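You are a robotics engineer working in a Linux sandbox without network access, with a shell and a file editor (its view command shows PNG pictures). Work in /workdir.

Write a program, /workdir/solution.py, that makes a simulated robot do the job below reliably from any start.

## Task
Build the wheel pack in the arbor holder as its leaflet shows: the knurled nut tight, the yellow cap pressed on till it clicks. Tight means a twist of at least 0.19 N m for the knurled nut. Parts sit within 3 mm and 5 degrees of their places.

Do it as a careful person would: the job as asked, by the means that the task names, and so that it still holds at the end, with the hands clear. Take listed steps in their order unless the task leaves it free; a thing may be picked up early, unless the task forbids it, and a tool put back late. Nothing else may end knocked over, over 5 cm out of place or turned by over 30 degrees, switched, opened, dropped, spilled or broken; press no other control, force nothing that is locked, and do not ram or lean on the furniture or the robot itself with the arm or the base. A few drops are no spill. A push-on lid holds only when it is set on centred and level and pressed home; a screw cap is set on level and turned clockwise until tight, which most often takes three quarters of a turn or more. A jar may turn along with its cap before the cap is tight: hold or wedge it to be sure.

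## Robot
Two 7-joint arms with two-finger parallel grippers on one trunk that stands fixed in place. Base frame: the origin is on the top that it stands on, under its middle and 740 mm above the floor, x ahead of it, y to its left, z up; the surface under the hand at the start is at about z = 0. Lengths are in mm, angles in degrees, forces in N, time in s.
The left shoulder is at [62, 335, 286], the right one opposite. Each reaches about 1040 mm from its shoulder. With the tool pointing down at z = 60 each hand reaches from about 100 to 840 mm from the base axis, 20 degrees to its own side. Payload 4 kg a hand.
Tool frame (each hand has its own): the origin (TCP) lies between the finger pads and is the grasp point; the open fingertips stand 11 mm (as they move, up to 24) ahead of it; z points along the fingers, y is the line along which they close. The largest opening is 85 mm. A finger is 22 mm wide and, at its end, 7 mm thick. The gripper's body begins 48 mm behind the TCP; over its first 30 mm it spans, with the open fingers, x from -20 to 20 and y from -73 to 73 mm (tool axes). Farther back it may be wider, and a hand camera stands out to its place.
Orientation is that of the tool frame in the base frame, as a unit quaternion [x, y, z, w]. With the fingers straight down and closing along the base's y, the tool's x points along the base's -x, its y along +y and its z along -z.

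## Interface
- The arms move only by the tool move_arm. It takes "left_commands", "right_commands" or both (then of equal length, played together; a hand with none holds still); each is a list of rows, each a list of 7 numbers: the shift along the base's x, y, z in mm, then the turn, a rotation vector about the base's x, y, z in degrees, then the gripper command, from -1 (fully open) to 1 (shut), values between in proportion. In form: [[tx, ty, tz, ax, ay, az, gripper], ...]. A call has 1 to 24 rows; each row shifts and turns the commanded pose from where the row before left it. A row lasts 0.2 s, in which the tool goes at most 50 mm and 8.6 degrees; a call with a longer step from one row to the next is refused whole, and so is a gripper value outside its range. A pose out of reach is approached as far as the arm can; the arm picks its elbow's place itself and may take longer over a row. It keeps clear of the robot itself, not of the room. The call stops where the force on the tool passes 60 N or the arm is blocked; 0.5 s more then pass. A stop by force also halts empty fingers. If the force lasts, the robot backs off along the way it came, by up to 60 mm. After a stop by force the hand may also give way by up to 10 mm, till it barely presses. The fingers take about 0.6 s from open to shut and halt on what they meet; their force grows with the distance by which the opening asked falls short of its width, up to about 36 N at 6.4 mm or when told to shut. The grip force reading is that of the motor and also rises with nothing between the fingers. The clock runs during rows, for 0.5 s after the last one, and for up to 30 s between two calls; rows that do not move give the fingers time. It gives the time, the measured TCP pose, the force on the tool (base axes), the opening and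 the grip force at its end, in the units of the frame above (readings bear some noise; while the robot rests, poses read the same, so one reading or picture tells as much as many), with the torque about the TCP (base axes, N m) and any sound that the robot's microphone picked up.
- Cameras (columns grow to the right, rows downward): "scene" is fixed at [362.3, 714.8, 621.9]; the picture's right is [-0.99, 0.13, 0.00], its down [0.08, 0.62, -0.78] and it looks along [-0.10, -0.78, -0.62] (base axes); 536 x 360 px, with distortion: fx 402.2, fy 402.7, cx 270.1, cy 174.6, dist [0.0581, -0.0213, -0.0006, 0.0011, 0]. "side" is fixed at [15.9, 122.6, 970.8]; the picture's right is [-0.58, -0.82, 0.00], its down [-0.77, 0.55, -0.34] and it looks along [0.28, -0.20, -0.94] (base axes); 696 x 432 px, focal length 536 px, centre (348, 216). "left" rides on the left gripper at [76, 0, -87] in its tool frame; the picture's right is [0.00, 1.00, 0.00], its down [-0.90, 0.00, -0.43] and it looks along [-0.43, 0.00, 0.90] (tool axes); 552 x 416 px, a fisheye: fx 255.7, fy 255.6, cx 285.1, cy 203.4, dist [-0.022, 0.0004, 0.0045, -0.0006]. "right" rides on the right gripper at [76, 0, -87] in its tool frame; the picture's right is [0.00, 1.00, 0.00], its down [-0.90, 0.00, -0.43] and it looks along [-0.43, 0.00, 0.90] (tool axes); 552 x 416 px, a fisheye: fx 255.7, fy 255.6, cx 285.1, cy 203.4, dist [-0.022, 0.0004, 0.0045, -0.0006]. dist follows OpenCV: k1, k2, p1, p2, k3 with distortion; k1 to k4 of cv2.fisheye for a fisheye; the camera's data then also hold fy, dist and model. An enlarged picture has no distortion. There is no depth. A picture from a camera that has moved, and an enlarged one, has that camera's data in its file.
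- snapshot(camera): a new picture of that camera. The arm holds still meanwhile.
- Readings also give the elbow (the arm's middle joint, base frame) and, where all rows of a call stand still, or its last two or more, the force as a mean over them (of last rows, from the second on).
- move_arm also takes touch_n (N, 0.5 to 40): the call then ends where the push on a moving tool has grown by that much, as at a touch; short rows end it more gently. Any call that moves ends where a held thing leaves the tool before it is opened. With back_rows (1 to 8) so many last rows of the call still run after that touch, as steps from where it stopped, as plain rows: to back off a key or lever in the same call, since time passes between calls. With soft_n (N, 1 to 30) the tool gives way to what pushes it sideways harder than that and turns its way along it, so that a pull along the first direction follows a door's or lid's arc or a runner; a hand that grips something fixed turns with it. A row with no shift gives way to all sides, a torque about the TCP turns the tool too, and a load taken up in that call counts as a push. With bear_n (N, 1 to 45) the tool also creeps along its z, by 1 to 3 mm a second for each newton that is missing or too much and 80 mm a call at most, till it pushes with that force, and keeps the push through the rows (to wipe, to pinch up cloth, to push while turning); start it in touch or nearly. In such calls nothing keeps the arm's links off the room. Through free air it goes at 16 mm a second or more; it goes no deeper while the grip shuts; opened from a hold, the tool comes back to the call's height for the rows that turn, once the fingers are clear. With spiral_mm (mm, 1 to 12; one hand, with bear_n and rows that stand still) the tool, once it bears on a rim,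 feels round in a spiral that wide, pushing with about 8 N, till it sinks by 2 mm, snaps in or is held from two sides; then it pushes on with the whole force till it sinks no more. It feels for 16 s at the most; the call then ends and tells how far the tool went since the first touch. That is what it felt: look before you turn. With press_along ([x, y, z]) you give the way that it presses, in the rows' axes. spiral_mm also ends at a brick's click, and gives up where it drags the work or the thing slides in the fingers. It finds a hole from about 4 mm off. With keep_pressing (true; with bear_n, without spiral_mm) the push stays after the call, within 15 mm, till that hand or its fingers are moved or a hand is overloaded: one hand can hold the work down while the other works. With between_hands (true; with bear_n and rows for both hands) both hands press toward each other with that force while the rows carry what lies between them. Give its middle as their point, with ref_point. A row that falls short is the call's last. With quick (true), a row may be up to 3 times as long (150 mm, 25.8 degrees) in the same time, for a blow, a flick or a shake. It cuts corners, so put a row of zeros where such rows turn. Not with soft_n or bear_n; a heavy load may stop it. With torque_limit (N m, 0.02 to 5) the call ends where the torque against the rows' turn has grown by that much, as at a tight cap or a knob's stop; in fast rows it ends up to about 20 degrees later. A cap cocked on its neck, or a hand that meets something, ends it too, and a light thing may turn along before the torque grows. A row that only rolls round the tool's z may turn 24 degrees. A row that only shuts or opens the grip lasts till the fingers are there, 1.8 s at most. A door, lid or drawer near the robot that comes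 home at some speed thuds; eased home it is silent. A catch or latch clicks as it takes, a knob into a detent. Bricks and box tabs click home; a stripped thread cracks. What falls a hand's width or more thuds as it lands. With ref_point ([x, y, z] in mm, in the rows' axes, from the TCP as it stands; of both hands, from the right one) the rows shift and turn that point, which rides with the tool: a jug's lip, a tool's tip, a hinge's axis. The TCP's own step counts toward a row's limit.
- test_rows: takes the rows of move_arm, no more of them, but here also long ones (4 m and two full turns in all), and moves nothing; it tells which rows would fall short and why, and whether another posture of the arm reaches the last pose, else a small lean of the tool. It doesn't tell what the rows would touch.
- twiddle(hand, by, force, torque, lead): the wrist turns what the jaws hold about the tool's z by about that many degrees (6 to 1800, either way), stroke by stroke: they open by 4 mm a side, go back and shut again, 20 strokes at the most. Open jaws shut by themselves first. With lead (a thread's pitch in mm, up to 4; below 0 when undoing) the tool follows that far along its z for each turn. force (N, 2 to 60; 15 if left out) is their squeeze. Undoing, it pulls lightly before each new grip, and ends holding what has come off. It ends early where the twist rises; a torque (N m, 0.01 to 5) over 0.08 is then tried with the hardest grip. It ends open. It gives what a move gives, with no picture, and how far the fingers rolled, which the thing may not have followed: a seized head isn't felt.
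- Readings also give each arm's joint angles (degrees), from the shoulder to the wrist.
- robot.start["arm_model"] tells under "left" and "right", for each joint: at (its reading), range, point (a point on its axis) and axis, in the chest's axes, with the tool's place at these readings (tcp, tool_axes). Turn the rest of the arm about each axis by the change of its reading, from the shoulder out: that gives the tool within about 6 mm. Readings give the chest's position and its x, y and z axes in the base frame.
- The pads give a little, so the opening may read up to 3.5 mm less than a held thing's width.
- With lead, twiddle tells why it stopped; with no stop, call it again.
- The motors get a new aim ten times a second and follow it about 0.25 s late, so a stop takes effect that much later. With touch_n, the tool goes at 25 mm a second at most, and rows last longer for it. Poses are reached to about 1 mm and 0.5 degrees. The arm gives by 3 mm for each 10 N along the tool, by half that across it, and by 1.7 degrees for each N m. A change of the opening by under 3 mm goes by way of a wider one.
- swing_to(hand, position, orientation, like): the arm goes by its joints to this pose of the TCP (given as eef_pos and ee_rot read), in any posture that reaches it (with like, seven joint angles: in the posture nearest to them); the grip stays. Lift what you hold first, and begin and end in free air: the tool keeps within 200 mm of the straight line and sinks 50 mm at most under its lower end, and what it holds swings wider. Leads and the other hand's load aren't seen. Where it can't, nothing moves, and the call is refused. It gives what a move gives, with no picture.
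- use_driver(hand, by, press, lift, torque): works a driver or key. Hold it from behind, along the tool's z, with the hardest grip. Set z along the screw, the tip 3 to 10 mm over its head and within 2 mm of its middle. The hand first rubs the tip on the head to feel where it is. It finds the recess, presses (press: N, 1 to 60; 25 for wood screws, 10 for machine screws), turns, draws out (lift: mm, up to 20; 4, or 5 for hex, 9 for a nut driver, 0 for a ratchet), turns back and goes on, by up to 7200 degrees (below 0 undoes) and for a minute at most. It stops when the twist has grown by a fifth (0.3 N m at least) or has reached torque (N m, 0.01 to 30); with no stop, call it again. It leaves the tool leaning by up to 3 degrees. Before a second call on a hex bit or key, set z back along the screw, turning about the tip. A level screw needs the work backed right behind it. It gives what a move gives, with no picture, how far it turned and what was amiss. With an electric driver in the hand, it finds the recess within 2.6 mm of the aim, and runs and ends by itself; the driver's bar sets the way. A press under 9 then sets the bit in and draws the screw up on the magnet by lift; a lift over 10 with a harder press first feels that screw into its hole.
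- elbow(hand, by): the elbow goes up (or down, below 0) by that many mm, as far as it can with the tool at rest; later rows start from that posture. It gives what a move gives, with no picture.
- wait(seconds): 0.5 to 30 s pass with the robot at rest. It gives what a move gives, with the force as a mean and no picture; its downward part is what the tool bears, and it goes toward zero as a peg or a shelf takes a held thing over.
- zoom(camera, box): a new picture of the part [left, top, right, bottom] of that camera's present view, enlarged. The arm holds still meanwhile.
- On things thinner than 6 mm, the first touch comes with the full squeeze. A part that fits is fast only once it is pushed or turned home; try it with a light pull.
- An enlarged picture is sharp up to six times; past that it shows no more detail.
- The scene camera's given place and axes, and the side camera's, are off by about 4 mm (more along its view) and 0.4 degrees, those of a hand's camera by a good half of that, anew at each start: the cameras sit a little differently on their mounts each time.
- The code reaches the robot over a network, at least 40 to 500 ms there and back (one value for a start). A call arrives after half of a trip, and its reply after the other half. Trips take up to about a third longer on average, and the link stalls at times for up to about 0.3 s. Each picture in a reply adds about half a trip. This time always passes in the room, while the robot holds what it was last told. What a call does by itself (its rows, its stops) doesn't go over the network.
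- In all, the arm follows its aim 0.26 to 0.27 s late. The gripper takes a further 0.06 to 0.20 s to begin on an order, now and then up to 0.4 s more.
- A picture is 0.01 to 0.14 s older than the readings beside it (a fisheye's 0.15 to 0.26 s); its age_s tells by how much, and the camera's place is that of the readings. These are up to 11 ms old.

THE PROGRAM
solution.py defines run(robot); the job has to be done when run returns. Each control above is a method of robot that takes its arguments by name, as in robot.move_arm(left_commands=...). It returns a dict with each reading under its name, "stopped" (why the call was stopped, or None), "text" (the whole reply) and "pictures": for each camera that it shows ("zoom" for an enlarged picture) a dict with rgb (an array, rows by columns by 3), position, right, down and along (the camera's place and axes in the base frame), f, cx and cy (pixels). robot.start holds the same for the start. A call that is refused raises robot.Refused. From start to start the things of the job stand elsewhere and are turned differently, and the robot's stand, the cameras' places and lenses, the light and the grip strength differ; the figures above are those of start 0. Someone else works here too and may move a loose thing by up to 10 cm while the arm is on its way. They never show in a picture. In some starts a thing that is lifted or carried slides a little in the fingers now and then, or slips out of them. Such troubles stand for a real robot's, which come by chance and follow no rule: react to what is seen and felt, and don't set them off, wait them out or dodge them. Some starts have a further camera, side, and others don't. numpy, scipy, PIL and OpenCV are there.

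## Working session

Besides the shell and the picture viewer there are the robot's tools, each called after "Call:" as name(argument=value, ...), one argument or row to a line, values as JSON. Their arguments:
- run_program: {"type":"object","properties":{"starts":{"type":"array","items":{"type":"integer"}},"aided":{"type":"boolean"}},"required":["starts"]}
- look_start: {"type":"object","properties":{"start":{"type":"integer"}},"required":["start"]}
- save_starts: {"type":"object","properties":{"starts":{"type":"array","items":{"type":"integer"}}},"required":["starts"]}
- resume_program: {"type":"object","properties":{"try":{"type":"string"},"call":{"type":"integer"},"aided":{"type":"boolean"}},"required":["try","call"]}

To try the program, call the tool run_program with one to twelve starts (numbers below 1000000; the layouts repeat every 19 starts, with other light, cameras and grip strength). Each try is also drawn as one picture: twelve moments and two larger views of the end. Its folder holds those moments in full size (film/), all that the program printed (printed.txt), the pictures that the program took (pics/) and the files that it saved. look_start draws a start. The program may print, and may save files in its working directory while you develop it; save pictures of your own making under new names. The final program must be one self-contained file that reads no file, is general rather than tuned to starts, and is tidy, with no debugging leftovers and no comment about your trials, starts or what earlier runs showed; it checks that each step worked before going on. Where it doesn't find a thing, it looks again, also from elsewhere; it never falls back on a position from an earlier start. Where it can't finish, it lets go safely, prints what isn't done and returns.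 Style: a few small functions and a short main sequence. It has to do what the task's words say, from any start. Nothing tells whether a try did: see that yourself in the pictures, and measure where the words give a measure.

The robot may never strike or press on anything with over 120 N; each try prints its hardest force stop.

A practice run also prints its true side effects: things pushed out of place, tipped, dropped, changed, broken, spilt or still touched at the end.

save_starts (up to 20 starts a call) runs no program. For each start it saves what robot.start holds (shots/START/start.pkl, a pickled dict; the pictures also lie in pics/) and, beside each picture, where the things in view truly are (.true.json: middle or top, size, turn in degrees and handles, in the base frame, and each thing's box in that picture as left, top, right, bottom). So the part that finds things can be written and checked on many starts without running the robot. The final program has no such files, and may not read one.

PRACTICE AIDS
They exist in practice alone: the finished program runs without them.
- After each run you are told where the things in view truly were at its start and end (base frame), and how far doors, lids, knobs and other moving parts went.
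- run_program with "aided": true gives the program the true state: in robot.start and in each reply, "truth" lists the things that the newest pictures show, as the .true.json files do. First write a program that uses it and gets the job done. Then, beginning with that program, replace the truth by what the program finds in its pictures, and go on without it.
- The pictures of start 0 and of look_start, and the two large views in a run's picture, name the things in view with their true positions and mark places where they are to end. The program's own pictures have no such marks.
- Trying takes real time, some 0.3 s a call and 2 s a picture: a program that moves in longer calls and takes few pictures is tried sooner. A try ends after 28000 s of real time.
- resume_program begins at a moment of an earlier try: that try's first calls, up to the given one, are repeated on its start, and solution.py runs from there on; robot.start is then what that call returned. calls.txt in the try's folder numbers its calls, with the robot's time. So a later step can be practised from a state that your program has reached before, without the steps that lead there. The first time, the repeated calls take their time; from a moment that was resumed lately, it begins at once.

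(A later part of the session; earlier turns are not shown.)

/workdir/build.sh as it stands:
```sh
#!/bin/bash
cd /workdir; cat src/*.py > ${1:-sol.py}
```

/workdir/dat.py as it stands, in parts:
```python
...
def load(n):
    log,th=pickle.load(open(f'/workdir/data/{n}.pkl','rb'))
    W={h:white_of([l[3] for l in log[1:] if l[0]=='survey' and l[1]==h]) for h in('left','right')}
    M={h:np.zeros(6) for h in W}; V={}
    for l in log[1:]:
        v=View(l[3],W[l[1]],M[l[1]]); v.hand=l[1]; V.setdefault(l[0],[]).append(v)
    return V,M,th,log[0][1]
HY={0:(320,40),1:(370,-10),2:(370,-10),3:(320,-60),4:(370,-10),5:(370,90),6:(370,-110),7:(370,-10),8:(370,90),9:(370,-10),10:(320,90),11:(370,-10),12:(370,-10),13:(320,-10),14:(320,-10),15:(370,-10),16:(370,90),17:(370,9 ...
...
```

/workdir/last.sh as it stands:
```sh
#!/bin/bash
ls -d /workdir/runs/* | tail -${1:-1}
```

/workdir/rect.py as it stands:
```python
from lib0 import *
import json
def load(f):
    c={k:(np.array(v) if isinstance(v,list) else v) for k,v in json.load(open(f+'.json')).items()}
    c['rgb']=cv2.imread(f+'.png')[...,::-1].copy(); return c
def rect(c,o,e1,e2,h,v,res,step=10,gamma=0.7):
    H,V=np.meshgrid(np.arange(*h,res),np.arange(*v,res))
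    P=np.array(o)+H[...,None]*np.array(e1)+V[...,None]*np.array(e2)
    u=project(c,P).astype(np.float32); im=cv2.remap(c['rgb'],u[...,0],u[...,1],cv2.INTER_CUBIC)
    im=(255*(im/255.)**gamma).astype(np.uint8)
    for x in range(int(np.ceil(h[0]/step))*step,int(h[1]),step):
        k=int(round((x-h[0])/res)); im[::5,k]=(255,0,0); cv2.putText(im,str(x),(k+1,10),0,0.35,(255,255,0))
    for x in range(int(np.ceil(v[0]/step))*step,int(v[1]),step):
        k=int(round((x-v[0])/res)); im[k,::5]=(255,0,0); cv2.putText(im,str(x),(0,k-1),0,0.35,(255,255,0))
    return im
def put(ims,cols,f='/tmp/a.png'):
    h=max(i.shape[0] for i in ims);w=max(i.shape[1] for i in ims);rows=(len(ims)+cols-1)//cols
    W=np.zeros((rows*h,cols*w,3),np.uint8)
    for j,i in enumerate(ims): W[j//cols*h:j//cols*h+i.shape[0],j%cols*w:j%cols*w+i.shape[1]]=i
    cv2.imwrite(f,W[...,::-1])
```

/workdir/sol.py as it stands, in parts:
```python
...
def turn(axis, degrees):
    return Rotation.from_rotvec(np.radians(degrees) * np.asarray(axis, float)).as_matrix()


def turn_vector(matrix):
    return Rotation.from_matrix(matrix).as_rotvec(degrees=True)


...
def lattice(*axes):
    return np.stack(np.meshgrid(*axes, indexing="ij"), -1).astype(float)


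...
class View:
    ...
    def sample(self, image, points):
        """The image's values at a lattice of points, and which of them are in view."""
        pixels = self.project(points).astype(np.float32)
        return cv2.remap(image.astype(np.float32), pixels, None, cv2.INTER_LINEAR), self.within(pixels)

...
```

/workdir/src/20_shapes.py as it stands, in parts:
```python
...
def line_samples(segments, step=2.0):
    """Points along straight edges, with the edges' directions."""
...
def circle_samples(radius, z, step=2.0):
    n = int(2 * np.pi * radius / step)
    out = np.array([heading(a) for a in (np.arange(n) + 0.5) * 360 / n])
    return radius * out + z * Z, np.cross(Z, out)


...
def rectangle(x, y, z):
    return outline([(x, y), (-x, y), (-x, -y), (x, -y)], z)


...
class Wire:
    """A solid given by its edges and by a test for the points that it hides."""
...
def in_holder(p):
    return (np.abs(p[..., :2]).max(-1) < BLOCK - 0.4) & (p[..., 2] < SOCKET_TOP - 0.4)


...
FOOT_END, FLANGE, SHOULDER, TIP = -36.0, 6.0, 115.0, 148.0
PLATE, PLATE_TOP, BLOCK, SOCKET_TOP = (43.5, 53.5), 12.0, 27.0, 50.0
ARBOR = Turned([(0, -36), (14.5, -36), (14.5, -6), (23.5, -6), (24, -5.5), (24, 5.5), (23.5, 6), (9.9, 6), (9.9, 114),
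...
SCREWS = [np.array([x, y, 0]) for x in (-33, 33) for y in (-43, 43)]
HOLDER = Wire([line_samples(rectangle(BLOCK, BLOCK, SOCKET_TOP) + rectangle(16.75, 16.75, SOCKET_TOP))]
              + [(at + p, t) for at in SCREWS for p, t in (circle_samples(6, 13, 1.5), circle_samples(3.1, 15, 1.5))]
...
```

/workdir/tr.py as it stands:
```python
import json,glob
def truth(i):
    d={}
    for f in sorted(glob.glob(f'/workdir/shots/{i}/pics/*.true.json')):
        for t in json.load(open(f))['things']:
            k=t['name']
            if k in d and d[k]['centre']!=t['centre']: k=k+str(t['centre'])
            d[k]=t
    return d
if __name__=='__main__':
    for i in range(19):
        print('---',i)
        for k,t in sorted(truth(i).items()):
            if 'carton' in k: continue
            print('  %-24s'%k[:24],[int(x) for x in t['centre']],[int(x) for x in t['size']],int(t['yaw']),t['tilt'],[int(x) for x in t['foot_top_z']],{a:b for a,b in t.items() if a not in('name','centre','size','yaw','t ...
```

```bash
cd /workdir
python3 -c "
import pickle,numpy as np
s=pickle.load(open('shots/1/start.pkl','rb'))
for k,v in s.items():
    if k not in('pictures','arm_model'): print(k,v)
for h in('left','right'): print(s['arm_model'][h])
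print({k:v for k,v in s['pictures']['left'].items() if k!='rgb'})
"; python3 tr.py | grep -E "^---|arbor"; python3 -c "
from tr import *
print(truth(1)['wheel arbor'])"
```

```text
stopped None
text t: 0.0
left_eef_pos: [437.9, 140.2, 273.7]
left_ee_rot: [0.0, 1.0, 0.0, 0.001]
left_force: [-0.3, -0.6, -0.3]
left_ft_torque: [0.04, -0.04, 0.0]
left_grip_width: 85.3
left_gripper_force: 0.0
left_joint angles: [0.3, 21.5, -37.0, 90.9, 13.4, 72.0, 140.5]
left_elbow: [210.5, 335.7, 677.7]
right_eef_pos: [387.1, -248.5, 365.9]
right_ee_rot: [0.0, 1.0, 0.0, 0.001]
right_force: [-0.3, -0.6, 0.5]
right_ft_torque: [-0.02, 0.02, 0.02]
right_grip_width: 85.3
right_gripper_force: 0.1
right_joint angles: [124.0, -27.3, 78.3, 93.9, 26.7, 91.7, 133.8]
right_elbow: [173.0, -480.3, 662.7]
chest position: [0.1, -0.1, 285.8]
chest axes: [[1.0, 0.0, 0.0], [0.0, 1.0, 0.0], [0.0, 0.0, 1.0]]
t 0.0
left_eef_pos [437.9, 140.2, 273.7]
left_ee_rot [0.0, 1.0, 0.0, 0.001]
left_force [-0.3, -0.6, -0.3]
left_ft_torque [0.04, -0.04, 0.0]
left_grip_width 85.3
left_gripper_force 0.0
left_joint angles [0.3, 21.5, -37.0, 90.9, 13.4, 72.0, 140.5]
left_elbow [210.5, 335.7, 677.7]
right_eef_pos [387.1, -248.5, 365.9]
right_ee_rot [0.0, 1.0, 0.0, 0.001]
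right_force [-0.3, -0.6, 0.5]
right_ft_torque [-0.02, 0.02, 0.02]
right_grip_width 85.3
right_gripper_force 0.1
right_joint angles [124.0, -27.3, 78.3, 93.9, 26.7, 91.7, 133.8]
right_elbow [173.0, -480.3, 662.7]
chest position [0.1, -0.1, 285.8]
chest axes [[1.0, 0.0, 0.0], [0.0, 1.0, 0.0], [0.0, 0.0, 1.0]]
{'at': [0.33, 21.49, -36.95, 90.94, 13.44, 72.03, 140.47], 'range': [[-175.0, 175.0], [-126.0, 126.0], [-175.0, 175.0], [2.0, 145.0], [-175.0, 175.0], [-117.0, 117.0], [-175.0, 175.0]], 'point': [[60.0, 330.0, -128.3], [60.0, 335.4, 0.0], [137.1, 341.3, 195.8], [210.6, 335.8, 392.9], [360.0, 204.5, 330.1], [437.6, 140.3, 297.5], [437.7, 140.2, 130.1]], 'axis': [[0.0, 0.0, -1.0], [0.0058, 1.0, 0.0], [0.3664, -0.0021, 0.9305], [0.564, 0.7959, -0.2203], [0.734, -0.6053, -0.308], [0.6365, 0.7713, 0.0008], [0.001, 0.0003, -1.0]], 'slides': [False, False, False, False, False, False, False], 'tcp': [437.8, 140.2, -12.0], 'tool_axes': [[-1.0, 0.0, -0.0009], [0.0, 1.0, 0.0003], [0.001, 0.0003, -1.0]]}
{'at': [124.02, -27.3, 78.34, 93.93, 26.74, 91.72, 133.8], 'range': [[-175.0, 175.0], [-126.0, 126.0], [-175.0, 175.0], [2.0, 145.0], [-175.0, 175.0], [-117.0, 117.0], [-175.0, 175.0]], 'point': [[60.0, -330.0, -128.3], [64.5, -327.0, 0.0], [123.7, -403.4, 187.0], [173.5, -479.5, 376.8], [313.6, -325.3, 386.2], [386.8, -248.8, 389.6], [386.9, -248.5, 222.1]], 'axis': [[0.0, 0.0, 1.0], [-0.8288, -0.5595, 0.0], [-0.2566, 0.3801, -0.8886], [-0.6544, 0.6083, 0.4492], [-0.692, -0.7212, -0.0315], [-0.7216, 0.6923, -0.0006], [-0.0015, -0.0006, 1.0]], 'slides': [False, False, False, False, False, False, False], 'tcp': [387.1, -248.4, 80.1], 'tool_axes': [[-1.0, 0.0003, -0.0015], [0.0003, 1.0, 0.0006], [0.0015, 0.0006, -1.0]]}
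{'position': array([362.4, 141.1, 360.1]), 'right': array([-1.9e-03,  1.0e+00, -9.0e-04]), 'down': array([0.9017, 0.0021, 0.4324]), 'along': array([ 4.324e-01,  1.000e-04, -9.017e-01]), 'f': 255.7, 'cx': 285.1, 'cy': 203.4, 'fy': 255.6, 'dist': array([-0.022 ,  0.0004,  0.0045, -0.0006]), 'model': 'fisheye', 'age_s': 0.203}
--- 0
  wheel arbor              [287, 215, 23] [48, 48, 184] 0 91 [-12, 58] 
--- 1
  wheel arbor              [397, 258, 92] [48, 48, 184] 50 0 [0, 184] 
--- 2
  wheel arbor              [309, 239, 104] [48, 48, 184] -69 0 [12, 196] 
--- 3
  wheel arbor              [254, 137, 104] [48, 48, 184] -62 0 [12, 196] 
--- 4
  wheel arbor              [531, 249, 92] [48, 48, 184] 78 0 [0, 184] 
--- 5
  wheel arbor              [214, 133, 92] [48, 48, 184] -63 0 [0, 184] 
--- 6
  wheel arbor              [352, 288, 23] [48, 48, 184] 0 91 [-12, 58] 
--- 7
  wheel arbor              [510, 401, 17] [48, 48, 184] -178 97 [-27, 61] 
--- 8
  wheel arbor              [384, 142, 104] [48, 48, 184] -126 0 [12, 196] 
--- 9
  wheel arbor              [411, 288, 104] [48, 48, 184] -101 0 [12, 196] 
--- 10
  wheel arbor              [240, 72, 92] [48, 48, 184] -43 0 [0, 184] 
--- 11
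  wheel arbor              [531, 399, 17] [48, 48, 184] -156 97 [-24, 59] 
--- 12
  wheel arbor              [190, 137, 92] [48, 48, 184] -145 0 [0, 184] 
--- 13
  wheel arbor              [544, 250, 17] [48, 48, 184] 94 97 [-27, 61] 
--- 14
  wheel arbor              [233, 16, 92] [48, 48, 184] 42 0 [0, 184] 
--- 15
  wheel arbor              [415, 254, 104] [48, 48, 184] 102 0 [12, 196] 
--- 16
  wheel arbor              [307, 222, 104] [48, 48, 184] 128 0 [12, 196] 
--- 17
  wheel arbor              [469, 102, 92] [48, 48, 184] 128 0 [0, 184] 
--- 18
  wheel arbor              [532, 261, 92] [48, 48, 184] 178 0 [0, 184] 
{'name': 'wheel arbor', 'centre': [397.0, 258.0, 92.0], 'size': [48.0, 48.0, 184.0], 'yaw': 50.0, 'tilt': 0, 'foot_top_z': [0.0, 184.0], 'box': [172, 183, 212, 206]}
```

```bash
cd /workdir; cat > exp0.py <<'E'
# scratch helpers for aided experiments
import sys; sys.path.insert(0,'/workdir')
from sol import *
S={'left':np.array([60,330,285.8]),'right':np.array([60,-330,285.8])}
SG={'left':np.array([-1,1,1,1,1,1,1]),'right':np.array([1,1,-1,1,-1,1,-1])}
Rot=Rotation
def ik0(h,p,R):
    w=np.array(p)-309.5*R[:,2]-S[h];d=np.linalg.norm(w)
    q4=np.pi-np.arccos((420.8**2+314.3**2-d*d)/(2*420.8*314.3));q1=np.arctan2(w[1],w[0])
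    q2=np.arccos(w[2]/d)-np.arccos((420.8**2+d*d-314.3**2)/(2*420.8*d))
    e=(Rot.from_euler('ZY',[q1,q2+q4]).inv()*Rot.from_matrix(R)*Rot.from_euler('z',np.pi)).as_euler('ZYZ',degrees=True)
    if abs(e[0])>110: e=(e*[1,-1,1]+[180,0,180]+180)%360-180
    return np.r_[np.degrees([q1,q2,0,q4]),e]*SG[h]
def tool(az,lean=0): return turn(Z,az-180)@turn(Y,180)@turn(Y,lean)
def tipz(w): return -32.4+np.sqrt(57**2-(w/2-5.5)**2)
class A:
    def __init__(s,r,h): s.r=r;s.h=h;s.last=r.start;s.g=-1.;s.T={}
    def rd(s,k): return np.array(s.last[s.h+'_'+k])
    @property
    def p(s): return s.rd('eef_pos')
    @property
    def R(s): return Rot.from_quat(s.rd('ee_rot')).as_matrix()
    def say(s,tag):
        l=s.last;ex=[x for x in l['text'].split('\n') if not x.startswith(('left_','right_','chest','t:','truth'))]
        print(tag,'t',l['t'],s.p,'F',s.rd('force'),'M',s.rd('ft_torque'),'w',s.rd('grip_width'),s.rd('gripper_force'),[x[:300] for x in ex])
    def rows(s,rows,**kw):
        s.last=s.r.move_arm(**{s.h+'_commands':[list(map(float,r)) for r in rows]},**kw)
        if s.last['stopped']: print('  stop:',s.last['stopped'])
    def go(s,p,R=None,step=40,**kw):
        d=np.array(p,float)-s.p;a=np.zeros(3) if R is None else turn_vector(R@s.R.T)
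        n=int(max(1,np.ceil(np.linalg.norm(d)/step),np.ceil(np.linalg.norm(a)/8)));n=min(n,24)
        s.rows([[*(d/n),*(a/n),s.g]]*n,**kw)
    def fine(s,p,R):
        for k in range(3):
            s.go(p,R)
            if np.linalg.norm(s.p-p)<.3: break
    def swing(s,p,R):
        s.last=s.r.swing_to(hand=s.h,position=list(map(float,p)),orientation=Rot.from_matrix(R).as_quat().tolist(),like=ik0(s.h,p,R).tolist())
        if s.last['stopped']: print('  swing stop',s.last['stopped'])
    def grip(s,w):
        s.g=float(np.clip(1-w/42.5,-1,1));s.rows([[0]*6+[s.g]]*2)
    def truth(s,name=None):
        r=s.r.snapshot(camera='scene')
        for t in r.get('truth',[]): s.T[t['name']]=t
        if name: print('   truth',name,{k:v for k,v in s.T[name].items() if k in('centre','yaw','tilt')})
        return s.T
    def zoom(s,box=(150,130,420,400)): return s.r.zoom(camera=s.h,box=list(box))['pictures']['zoom']
E
cat > solution.py <<'E'
import sys; sys.path.insert(0,'/workdir')
from exp0 import *
def run(robot):
    L=A(robot,'left');R=A(robot,'right')
    T={t['name']:t for t in robot.start['truth']}
    L.swing([330,300,330],tool(-90));R.swing([330,-280,330],tool(90));R.swing([210,-320,420],tool(20))
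    H=np.array([365,-10,0.])
    a=T['wheel arbor'];c=np.array(a['centre']);az=-40+(a['yaw']+40+45)%90-45
    L.swing([*c[:2],300],tool(az));L.grip(50);L.go([*c[:2],220]);L.fine(c+[0,0,120],tool(az));L.fine(c+[0,0,50],tool(az));L.say('at')
    L.grip(0);L.say('shut');L.zoom();L.go(c+[0,0,210],step=20);L.say('lift');L.zoom()
    L.swing([*H[:2],300],tool(0));L.fine(H+[0,0,142+60],tool(0));L.say('above');L.zoom();L.truth('wheel arbor')
    L.go(H+[0,0,142],step=4,touch_n=8);L.say('down');L.zoom()
    L.grip(50);L.say('open');L.go([*H[:2],300]);L.truth('wheel arbor');L.zoom()
    z=64
    for name,A_,h,d in(('blue spacer',L,15,32),('wide grinding wheel',R,12,60),('black spacer',L,24,32),('narrow grinding wheel',R,8,50),('red spacer',L,18,32),('cup grinding wheel',R,28,75),('brass bush',L,28,32)):
        O=R if A_ is L else L
        if O.p[2]<400: O.swing([210,320*(1 if O is L else -1),420],tool(-20 if O is L else 20))
        c=np.array(T[name]['centre']);az=-30 if A_ is L else 60
        if name=='brass bush': az=90
        tz=max(c[2]-h/2+2,c[2]+h/2-14)+tipz(d)
        A_.swing([*c[:2],300],tool(az));A_.grip(d+20);A_.go([*c[:2],100]);A_.fine([*c[:2],70],tool(az));A_.fine([*c[:2],tz],tool(az));A_.grip(0);A_.say(name)
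        off=tz-(c[2]-h/2)
        A_.go([*c[:2],300],step=25);A_.zoom();az=-30 if A_ is L else 60
        A_.swing([*H[:2],300],tool(az));A_.fine(H+[0,0,212+off],tool(az));A_.zoom()
        A_.go(H+[0,0,max(z+off-2,162)],step=5,touch_n=8);A_.say('down');A_.grip(d+12);A_.say('open');A_.go([*H[:2],300]);A_.truth(name);A_.zoom()
        z+=h if h!=28 else 6
E
./build.sh
```

```text
(no output)
```

Call:
run_program(
  starts=[1],
  aided=true,
)

```text
start 1: the program crashed; ended at 122 s after 87 calls; force stops 2, the hardest at 60 N; side effects: wp black is still touched; picture: runs/011_start1/film.png
truly, at the start (base frame, mm): wheel arbor middle [397.0, 258.0, 92.0], turned 50.0 degrees; blue spacer middle [250.0, 56.0, 8.0], turned 150.0 degrees; wide grinding wheel middle [158.0, -177.0, 30.0], turned -108.0 degrees; black spacer middle [201.0, 160.0, 12.0], turned -104.0 degrees; narrow grinding wheel middle [255.0, -135.0, 28.0], turned -108.0 degrees; red spacer middle [488.0, 88.0, 21.0], turned -127.0 degrees; cup grinding wheel middle [312.0, -222.0, 38.0], turned -108.0 degrees; brass bush middle [442.0, -47.0, 14.0], turned 118.0 degrees; knurled nut middle [477.0, 9.0, 8.0], turned -91.0 degrees; thread cap middle [139.0, -95.0, 21.0], turned -133.0 degrees; spacer board middle [365.0, 155.0, 13.0], turned -90.0 degrees; wheel carton middle [674.0, 167.0, 440.0], turned -86.0 degrees; wheel pack leaflet middle [626.0, -21.0, 133.0], turned -90.0 degrees; wheel carton middle [678.0, 35.0, 440.0], turned -94.0 degrees; long hose middle [440.0, 365.0, 51.0], turned -90.0 degrees; medium hose middle [380.0, 365.0, 42.0], turned -90.0 degrees
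truly, at the end (base frame, mm): wheel arbor middle [365.0, -10.0, 114.0], turned 90.0 degrees; blue spacer middle [365.0, -10.0, 72.0], turned 167.0 degrees; wide grinding wheel middle [158.0, -177.0, 30.0], turned -108.0 degrees; black spacer middle [198.0, 163.0, 273.0], turned -104.0 degrees; narrow grinding wheel middle [255.0, -135.0, 28.0], turned -108.0 degrees; red spacer middle [488.0, 88.0, 21.0], turned -127.0 degrees; cup grinding wheel middle [312.0, -222.0, 38.0], turned -108.0 degrees; brass bush middle [442.0, -47.0, 14.0], turned 118.0 degrees; knurled nut middle [477.0, 9.0, 8.0], turned -91.0 degrees; thread cap middle [139.0, -95.0, 21.0], turned -133.0 degrees; spacer board middle [365.0, 155.0, 13.0], turned -90.0 degrees; stub nozzle middle [260.0, 365.0, 24.0], turned -90.0 degrees; needle nozzle middle [320.0, 365.0, 37.0], turned -90.0 degrees; medium hose middle [380.0, 365.0, 42.0], turned -90.0 degrees; cone nozzle middle [260.0, 425.0, 30.0], turned -90.0 degrees; flare nozzle middle [320.0, 425.0, 30.0], turned -90.0 degrees
, as far along as the tool got"]
open t 69.1 [364.8  -9.5 205.4] F [-0.7  0.  -0.5] M [0.01 0.01 0.  ] w 43.7 0.1 ["left joints allow a turn about the tool's z of: [250.0, -210.0]", 'heard: thud', 'stops so far: 2, the hardest at 60 N']
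   truth blue spacer {'centre': [365.0, -10.0, 72.0], 'yaw': 167.0, 'tilt': 0}
wide grinding wheel t 87.4 [ 156.2 -177.   135.3] F [-0.5 -0.2  0.9] M [0.03 0.   0.  ] w 0.0 28.5 ["right joints allow a turn about the tool's z of: [170.0, -170.0]", 'stops so far: 2, the hardest at 60 N']
  stop: stopped in row 3 (right hand): the force on the tool changed by as much as was asked; the commanded pose now lies on the row's line, as far along as the tool got
down t 96.3 [364.1  -9.  229.5] F [-0.1 -1.1  0.2] M [-0.01  0.01 -0.02] w 0.0 29.4 ["right joints allow a turn about the tool's z of: [250.0, -220.0]", 'stops so far: 2, the hardest at 60 N', "stopped in row 3 (right hand): the force on the tool changed by as much as was asked; the commanded pose now lies on the row's line, as far along as the tool got"]
open t 97.9 [363.3  -7.8 229.3] F [0.2 0.2 0.3] M [-0.06 -0.01 -0.01] w 72.7 0.0 ["right joints allow a turn about the tool's z of: [250.0, -220.0]", 'stops so far: 2, the hardest at 60 N']
   truth wide grinding wheel {'centre': [158.0, -177.0, 30.0], 'yaw': -108.0, 'tilt': 0}
black spacer t 119.0 [202.7 157.9  39.3] F [ 0.6  0.1 -0.1] M [ 0.02 -0.01  0.03] w 30.9 38.8 ["left joints allow a turn about the tool's z of: [300.0, -80.0]", 'stops so far: 2, the hardest at 60 N']
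Traceback (most recent call last):
  File "solution.py", line 24, in run
    A_.swing([*H[:2],300],tool(az));A_.fine(H+[0,0,212+off],tool(az));A_.zoom()
    ~~~~~~~~^^^^^^^^^^^^^^^^^^^^^^^
  File "/workdir/exp0.py", line 38, in swing
    s.last=s.r.swing_to(hand=s.h,position=list(map(float,p)),orientation=Rot.from_matrix(R).as_quat().tolist(),like=ik0(s.h,p,R).tolist())
           ~~~~~~~~~~~~^^^^^^^^^^^^^^^^^^^^^^^^^^^^^^^^^^^^^^^^^^^^^^^^^^^^^^^^^^^^^^^^^^^^^^^^^^^^^^^^^^^^^^^^^^^^^^^^^^^^^^^^^^^^^^^^^^^
Refused: it found no way there; nothing moved
```

```bash
cd /workdir; d=$(./last.sh); cut -c1-330 $d/printed.txt | head -20; cut -c1-200 $d/calls.txt | sed -n 20,62p; ls $d/pics | head -40
```

```text
at t 25.3 [396.6 257.3 140.8] F [ 0.   0.1 -0.6] M [0.   0.06 0.  ] w 50.4 0.0 ["left joints allow a turn about the tool's z of: [230.0, -280.0]"]
shut t 26.7 [396.7 257.3 141. ] F [0.1 0.3 0.1] M [-0.03  0.02  0.01] w 19.6 39.3 ["left joints allow a turn about the tool's z of: [230.0, -280.0]"]
lift t 29.4 [394.9 256.3 303.2] F [-0.1  0.6 -5.4] M [ 0.   -0.02 -0.03] w 19.6 38.9 ["left joints allow a turn about the tool's z of: [150.0, -200.0]"]
above t 37.1 [365.3 -10.  202.5] F [-0.1  0.4 -6.5] M [-0.01 -0.03 -0.02] w 19.6 39.2 ["left joints allow a turn about the tool's z of: [280.0, -180.0]"]
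   truth wheel arbor {'centre': [365.0, -10.0, 154.0], 'yaw': 90.0, 'tilt': 0}
  stop: stopped in row 13 (left hand): the force on the tool changed by as much as was asked; the commanded pose now lies on the row's line, as far along as the tool got
down t 40.8 [367.6 -10.  163.6] F [ 0.4  0.5 -5.7] M [-0.05 -0.01  0.  ] w 19.6 38.3 ["left joints allow a turn about the tool's z of: [280.0, -180.0]", "stopped in row 13 (left hand): the force on the tool changed by as much as was asked; the commanded pose now lies on the row's line, as far along as the tool got"]
open t 42.3 [368.1 -10.6 163.5] F [-0.8 -0.9  0.1] M [ 0.05 -0.05  0.02] w 50.1 0.1 ["left joints allow a turn about the tool's z of: [280.0, -180.0]"]
   truth wheel arbor {'centre': [365.0, -10.0, 114.0], 'yaw': 90.0, 'tilt': 0}
  stop: stopped in row 2 (left hand): the force on the tool passed its limit at 60 N (the readings are from after the stop); the commanded pose is now the measured one
  stop: stopped in row 1 (left hand): the force on the tool passed its limit at 60 N (the readings are from after the stop); the commanded pose is now the measured one
blue spacer t 57.3 [253.4  58.2  35.2] F [1.8 0.3 2.5] M [ 0.04 -0.06 -0.03] w 31.6 39.0 ["left joints allow a turn about the tool's z of: [270.0, -220.0]", 'stops so far: 2, the hardest at 60 N', 'stopped in row 1 (left hand): the force on the tool passed its limit at 60 N (the readings are from after the stop); the commanded p
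  stop: stopped in row 9 (left hand): the force on the tool changed by as much as was asked; the commanded pose now lies on the row's line, as far along as the tool got
down t 67.7 [364.8  -9.5 205.4] F [ 0.2 -0.4 -0.8] M [0.   0.03 0.  ] w 30.7 39.0 ["left joints allow a turn about the tool's z of: [250.0, -210.0]", 'stops so far: 2, the hardest at 60 N', "stopped in row 9 (left hand): the force on the tool changed by as much as was asked; the commanded pose now lies on the row's line, as far 
open t 69.1 [364.8  -9.5 205.4] F [-0.7  0.  -0.5] M [0.01 0.01 0.  ] w 43.7 0.1 ["left joints allow a turn about the tool's z of: [250.0, -210.0]", 'heard: thud', 'stops so far: 2, the hardest at 60 N']
   truth blue spacer {'centre': [365.0, -10.0, 72.0], 'yaw': 167.0, 'tilt': 0}
wide grinding wheel t 87.4 [ 156.2 -177.   135.3] F [-0.5 -0.2  0.9] M [0.03 0.   0.  ] w 0.0 28.5 ["right joints allow a turn about the tool's z of: [170.0, -170.0]", 'stops so far: 2, the hardest at 60 N']
  stop: stopped in row 3 (right hand): the force on the tool changed by as much as was asked; the commanded pose now lies on the row's line, as far along as the tool got
down t 96.3 [364.1  -9.  229.5] F [-0.1 -1.1  0.2] M [-0.01  0.01 -0.02] w 0.0 29.4 ["right joints allow a turn about the tool's z of: [250.0, -220.0]", 'stops so far: 2, the hardest at 60 N', "stopped in row 3 (right hand): the force on the tool changed by as much as was asked; the commanded pose now lies on the row's line, as 
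open t 97.9 [363.3  -7.8 229.3] F [0.2 0.2 0.3] M [-0.06 -0.01 -0.01] w 72.7 0.0 ["right joints allow a turn about the tool's z of: [250.0, -220.0]", 'stops so far: 2, the hardest at 60 N']
20 37.1 s move_arm
21 37.3 s zoom
22 37.5 s snapshot
23 40.8 s move_arm
24 41.0 s zoom
25 42.3 s move_arm
26 43.9 s move_arm
27 44.0 s snapshot
28 44.2 s zoom
29 46.3 s swing_to
30 47.9 s move_arm
31 49.9 s move_arm
32 50.7 s move_arm
33 51.5 s move_arm
34 52.4 s move_arm
35 53.6 s move_arm
36 54.5 s move_arm
37 55.9 s move_arm
38 57.3 s move_arm
39 60.3 s move_arm
40 60.4 s zoom
41 62.3 s swing_to
42 63.3 s move_arm
43 64.2 s move_arm
44 65.0 s move_arm
45 65.1 s zoom
46 67.7 s move_arm
47 69.1 s move_arm
48 70.4 s move_arm
49 70.5 s snapshot
50 70.7 s zoom
51 73.5 s swing_to
52 76.7 s swing_to
53 77.9 s move_arm
54 80.2 s move_arm
55 81.5 s move_arm
56 82.4 s move_arm
57 83.2 s move_arm
58 84.1 s move_arm
59 84.9 s move_arm
60 85.8 s move_arm
61 87.4 s move_arm
62 89.5 s move_arm
000_left.json
000_left.png
000_right.json
000_right.png
000_scene.json
000_scene.png
000_side.json
000_side.png
017_zoom.json
017_zoom.png
020_zoom.json
020_zoom.png
026_zoom.json
026_zoom.png
027_scene.json
027_scene.png
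029_zoom.json
029_zoom.png
033_scene.json
033_scene.png
034_zoom.json
034_zoom.png
048_zoom.json
048_zoom.png
054_zoom.json
054_zoom.png
059_scene.json
059_scene.png
060_zoom.json
060_zoom.png
076_zoom.json
076_zoom.png
082_zoom.json
082_zoom.png
086_scene.json
086_scene.png
087_zoom.json
087_zoom.png
103_zoom.json
103_zoom.png
```

View /workdir/runs/011_start1/film.png

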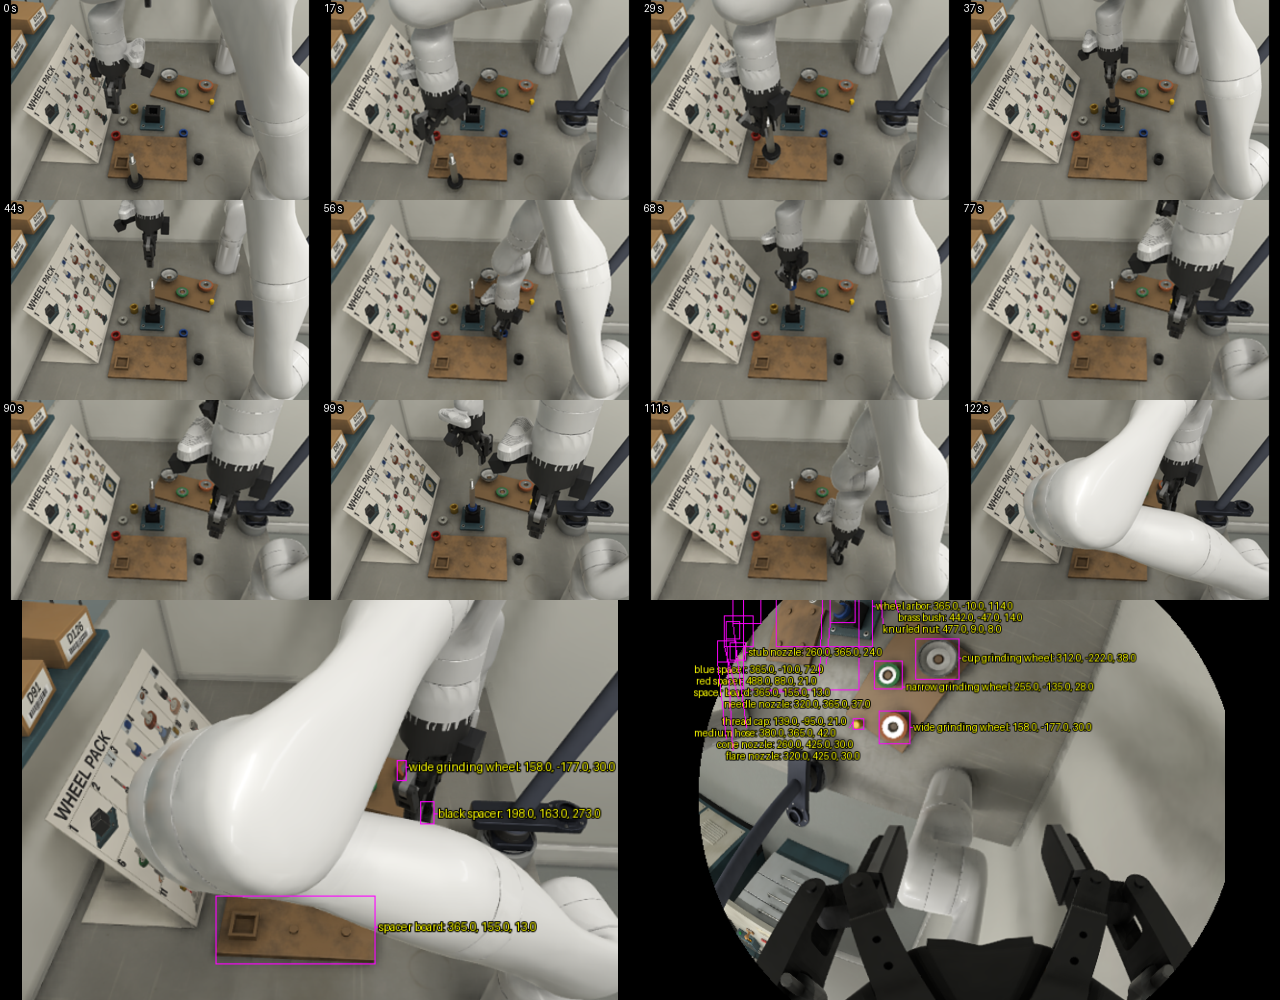

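```bash
cd /workdir
cat > t5.py <<'E'
from dat import *
import time,sys
import matplotlib
def cm(H,top=120): 
    return cv2.applyColorMap(np.uint8(np.clip(np.sqrt(np.maximum(H,0)/top),0,1)*255),cv2.COLORMAP_TURBO)[...,::-1]
def sweep(views,cells,hs):
    ims=[]
    for v in views:
        im=np.log(cv2.GaussianBlur(v.rgb,(0,0),.7)+20); ims.append(im-cv2.GaussianBlur(im,(0,0),8))
    C=[]
    for h in hs:
        P=np.dstack([cells,np.full(cells.shape[:2],h)]);s=0;s2=0;n=0
        for v,im in zip(views,ims):
            a,w=v.sample(im,P);w=w.astype(np.float32);a*=w[...,None];s=s+a;s2=s2+(a*a).sum(2);n=n+w
        G=lambda x:cv2.GaussianBlur(x,(0,0),1.5)
        c=G(((s*s).sum(2)-s2)/np.maximum(n-1,1))/(G(s2)+2e-4*np.maximum(n,1))
        C.append(np.where(n>=2,c,0))
    return np.array(C)
cells=lattice(np.arange(80,660,2),np.arange(-450,620,2));hs=np.arange(0,200,4.)
out=[]
for n in map(int,sys.argv[1:]):
    V,M,th,st=load(n);t=time.time();vs=V['survey']
    C=sweep(vs,cells,hs);H=hs[C.argmax(0)];conf=C.max(0);print(time.time()-t)
    im=cm(H).copy();im[conf<.6]=0
    s=0;k=0
    for v in vs:
        a,w=v.sample(v.rgb,np.dstack([cells,H*(conf>.6)]));s=s+a*w[...,None];k=k+w
    out+=[np.uint8(np.clip(s/np.maximum(k,1)[...,None],0,255))[::-1,::-1],im[::-1,::-1]]
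put([cv2.resize(o,None,fx=1.6,fy=1.6,interpolation=cv2.INTER_NEAREST) for o in out],2)
E
sed -i '/import matplotlib/d' t5.py; python3 t5.py 25 26
```

```text
6.292678117752075
5.478079080581665
```

View /tmp/a.png

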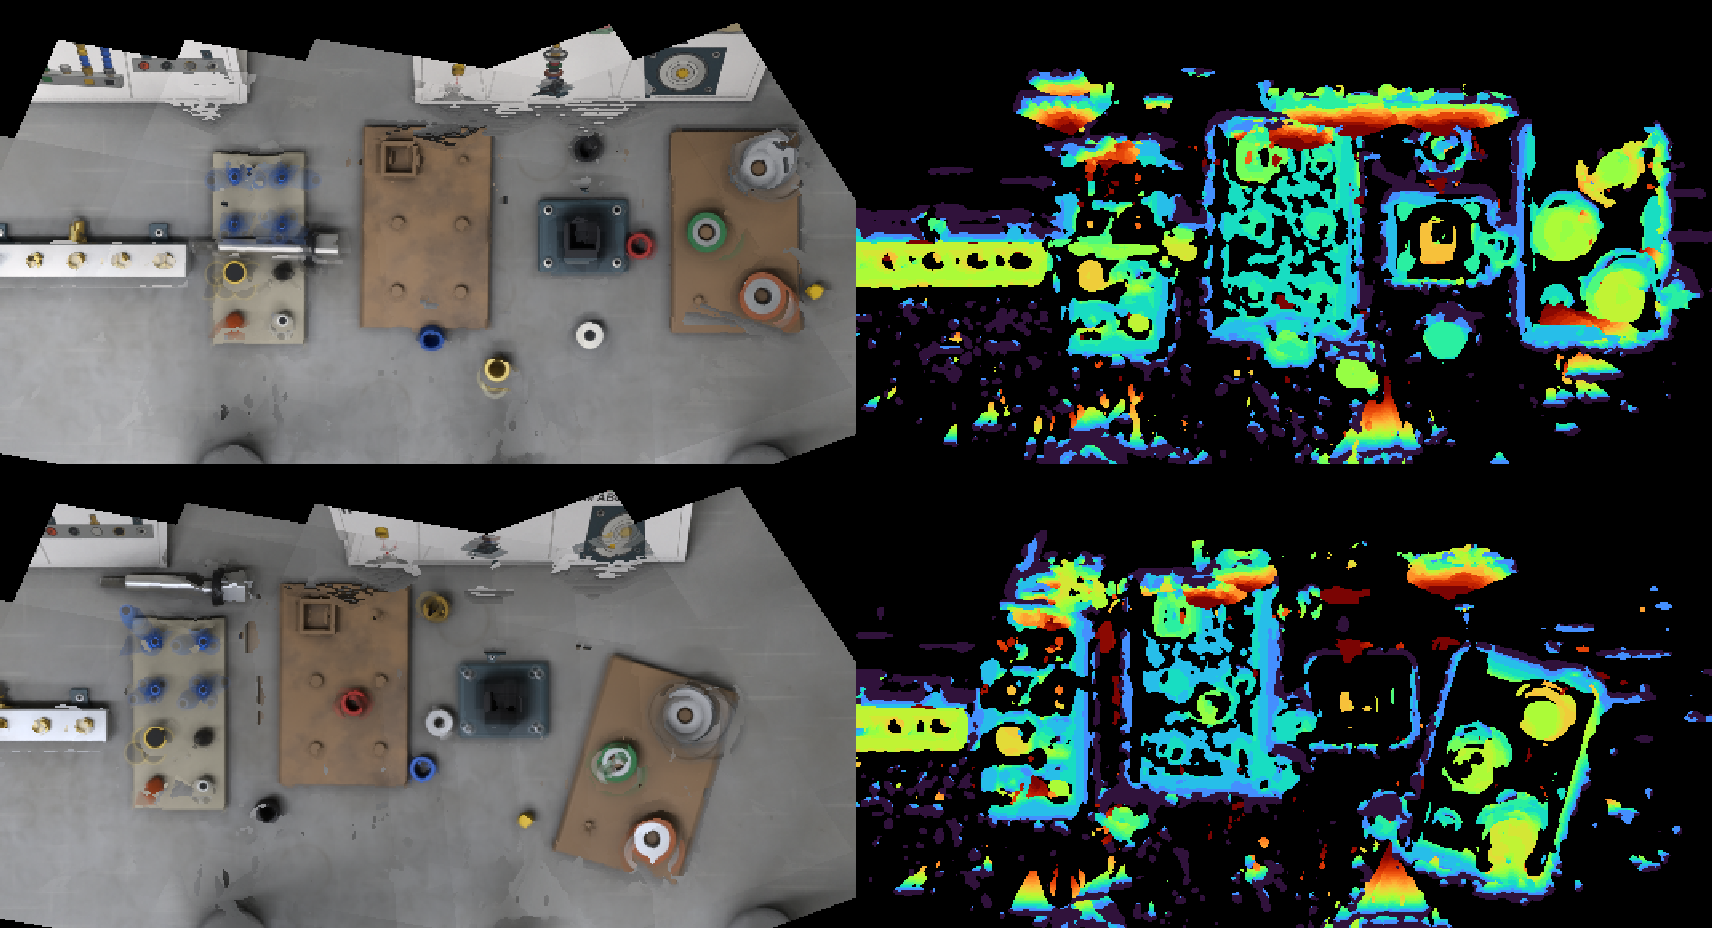

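```bash
cd /workdir; python3 - <<'E'
import re
s=open('src/20_shapes.py').read()
s=s.replace("PLATE, PLATE_TOP, BLOCK, SOCKET_TOP = (43.5, 53.5), 12.0, 27.0, 50.0","PLATE, BOARD, BLOCK, SOCKET_TOP = (45, 55), 12.0, 27.0, 52.0")
a=s.index("HOLDER = Wire");b=s.index("CUP = ")
s=s[:a]+'''HOLDER = Wire([line_samples(rectangle(r, r, SOCKET_TOP - z)) for r, z in ((BLOCK, 0), (16.85, 0), (15.35, 1.5))]
              + [(at + p, t) for at in SCREWS for p, t in (circle_samples(5.85, 14.5, 1.5), circle_samples(3.05, 14.9, 1.5))],
              in_holder)
'''+s[b:]
s=s.replace('''    return (np.abs(p[..., :2]).max(-1) < BLOCK - 0.4) & (p[..., 2] < SOCKET_TOP - 0.4)''','''    out = np.abs(p[..., :2]).max(-1)
    return (out > 16.9) & (out < BLOCK - 0.4) & (p[..., 2] < SOCKET_TOP - 0.4)''')
open('src/20_shapes.py','w').write(s)
E
./build.sh; cat > t6.py <<'E'
from dat import *
import sys
# contact sheet of close zooms of one part over all layouts
name=sys.argv[1];out=[]
for n in range(19,38):
    log,th=pickle.load(open(f'/workdir/data/{n}.pkl','rb'))
    vs=[l[3] for l in log[1:] if l[0]==name]
    for p in vs[:2]:
        im=cv2.resize(p['rgb'],(220,220),interpolation=cv2.INTER_AREA);cv2.putText(im,str(n-19),(3,14),0,.5,(255,255,0));out.append(im)
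put(out,8)
E
python3 t6.py "knurled nut"
```

```text
(no output)
```

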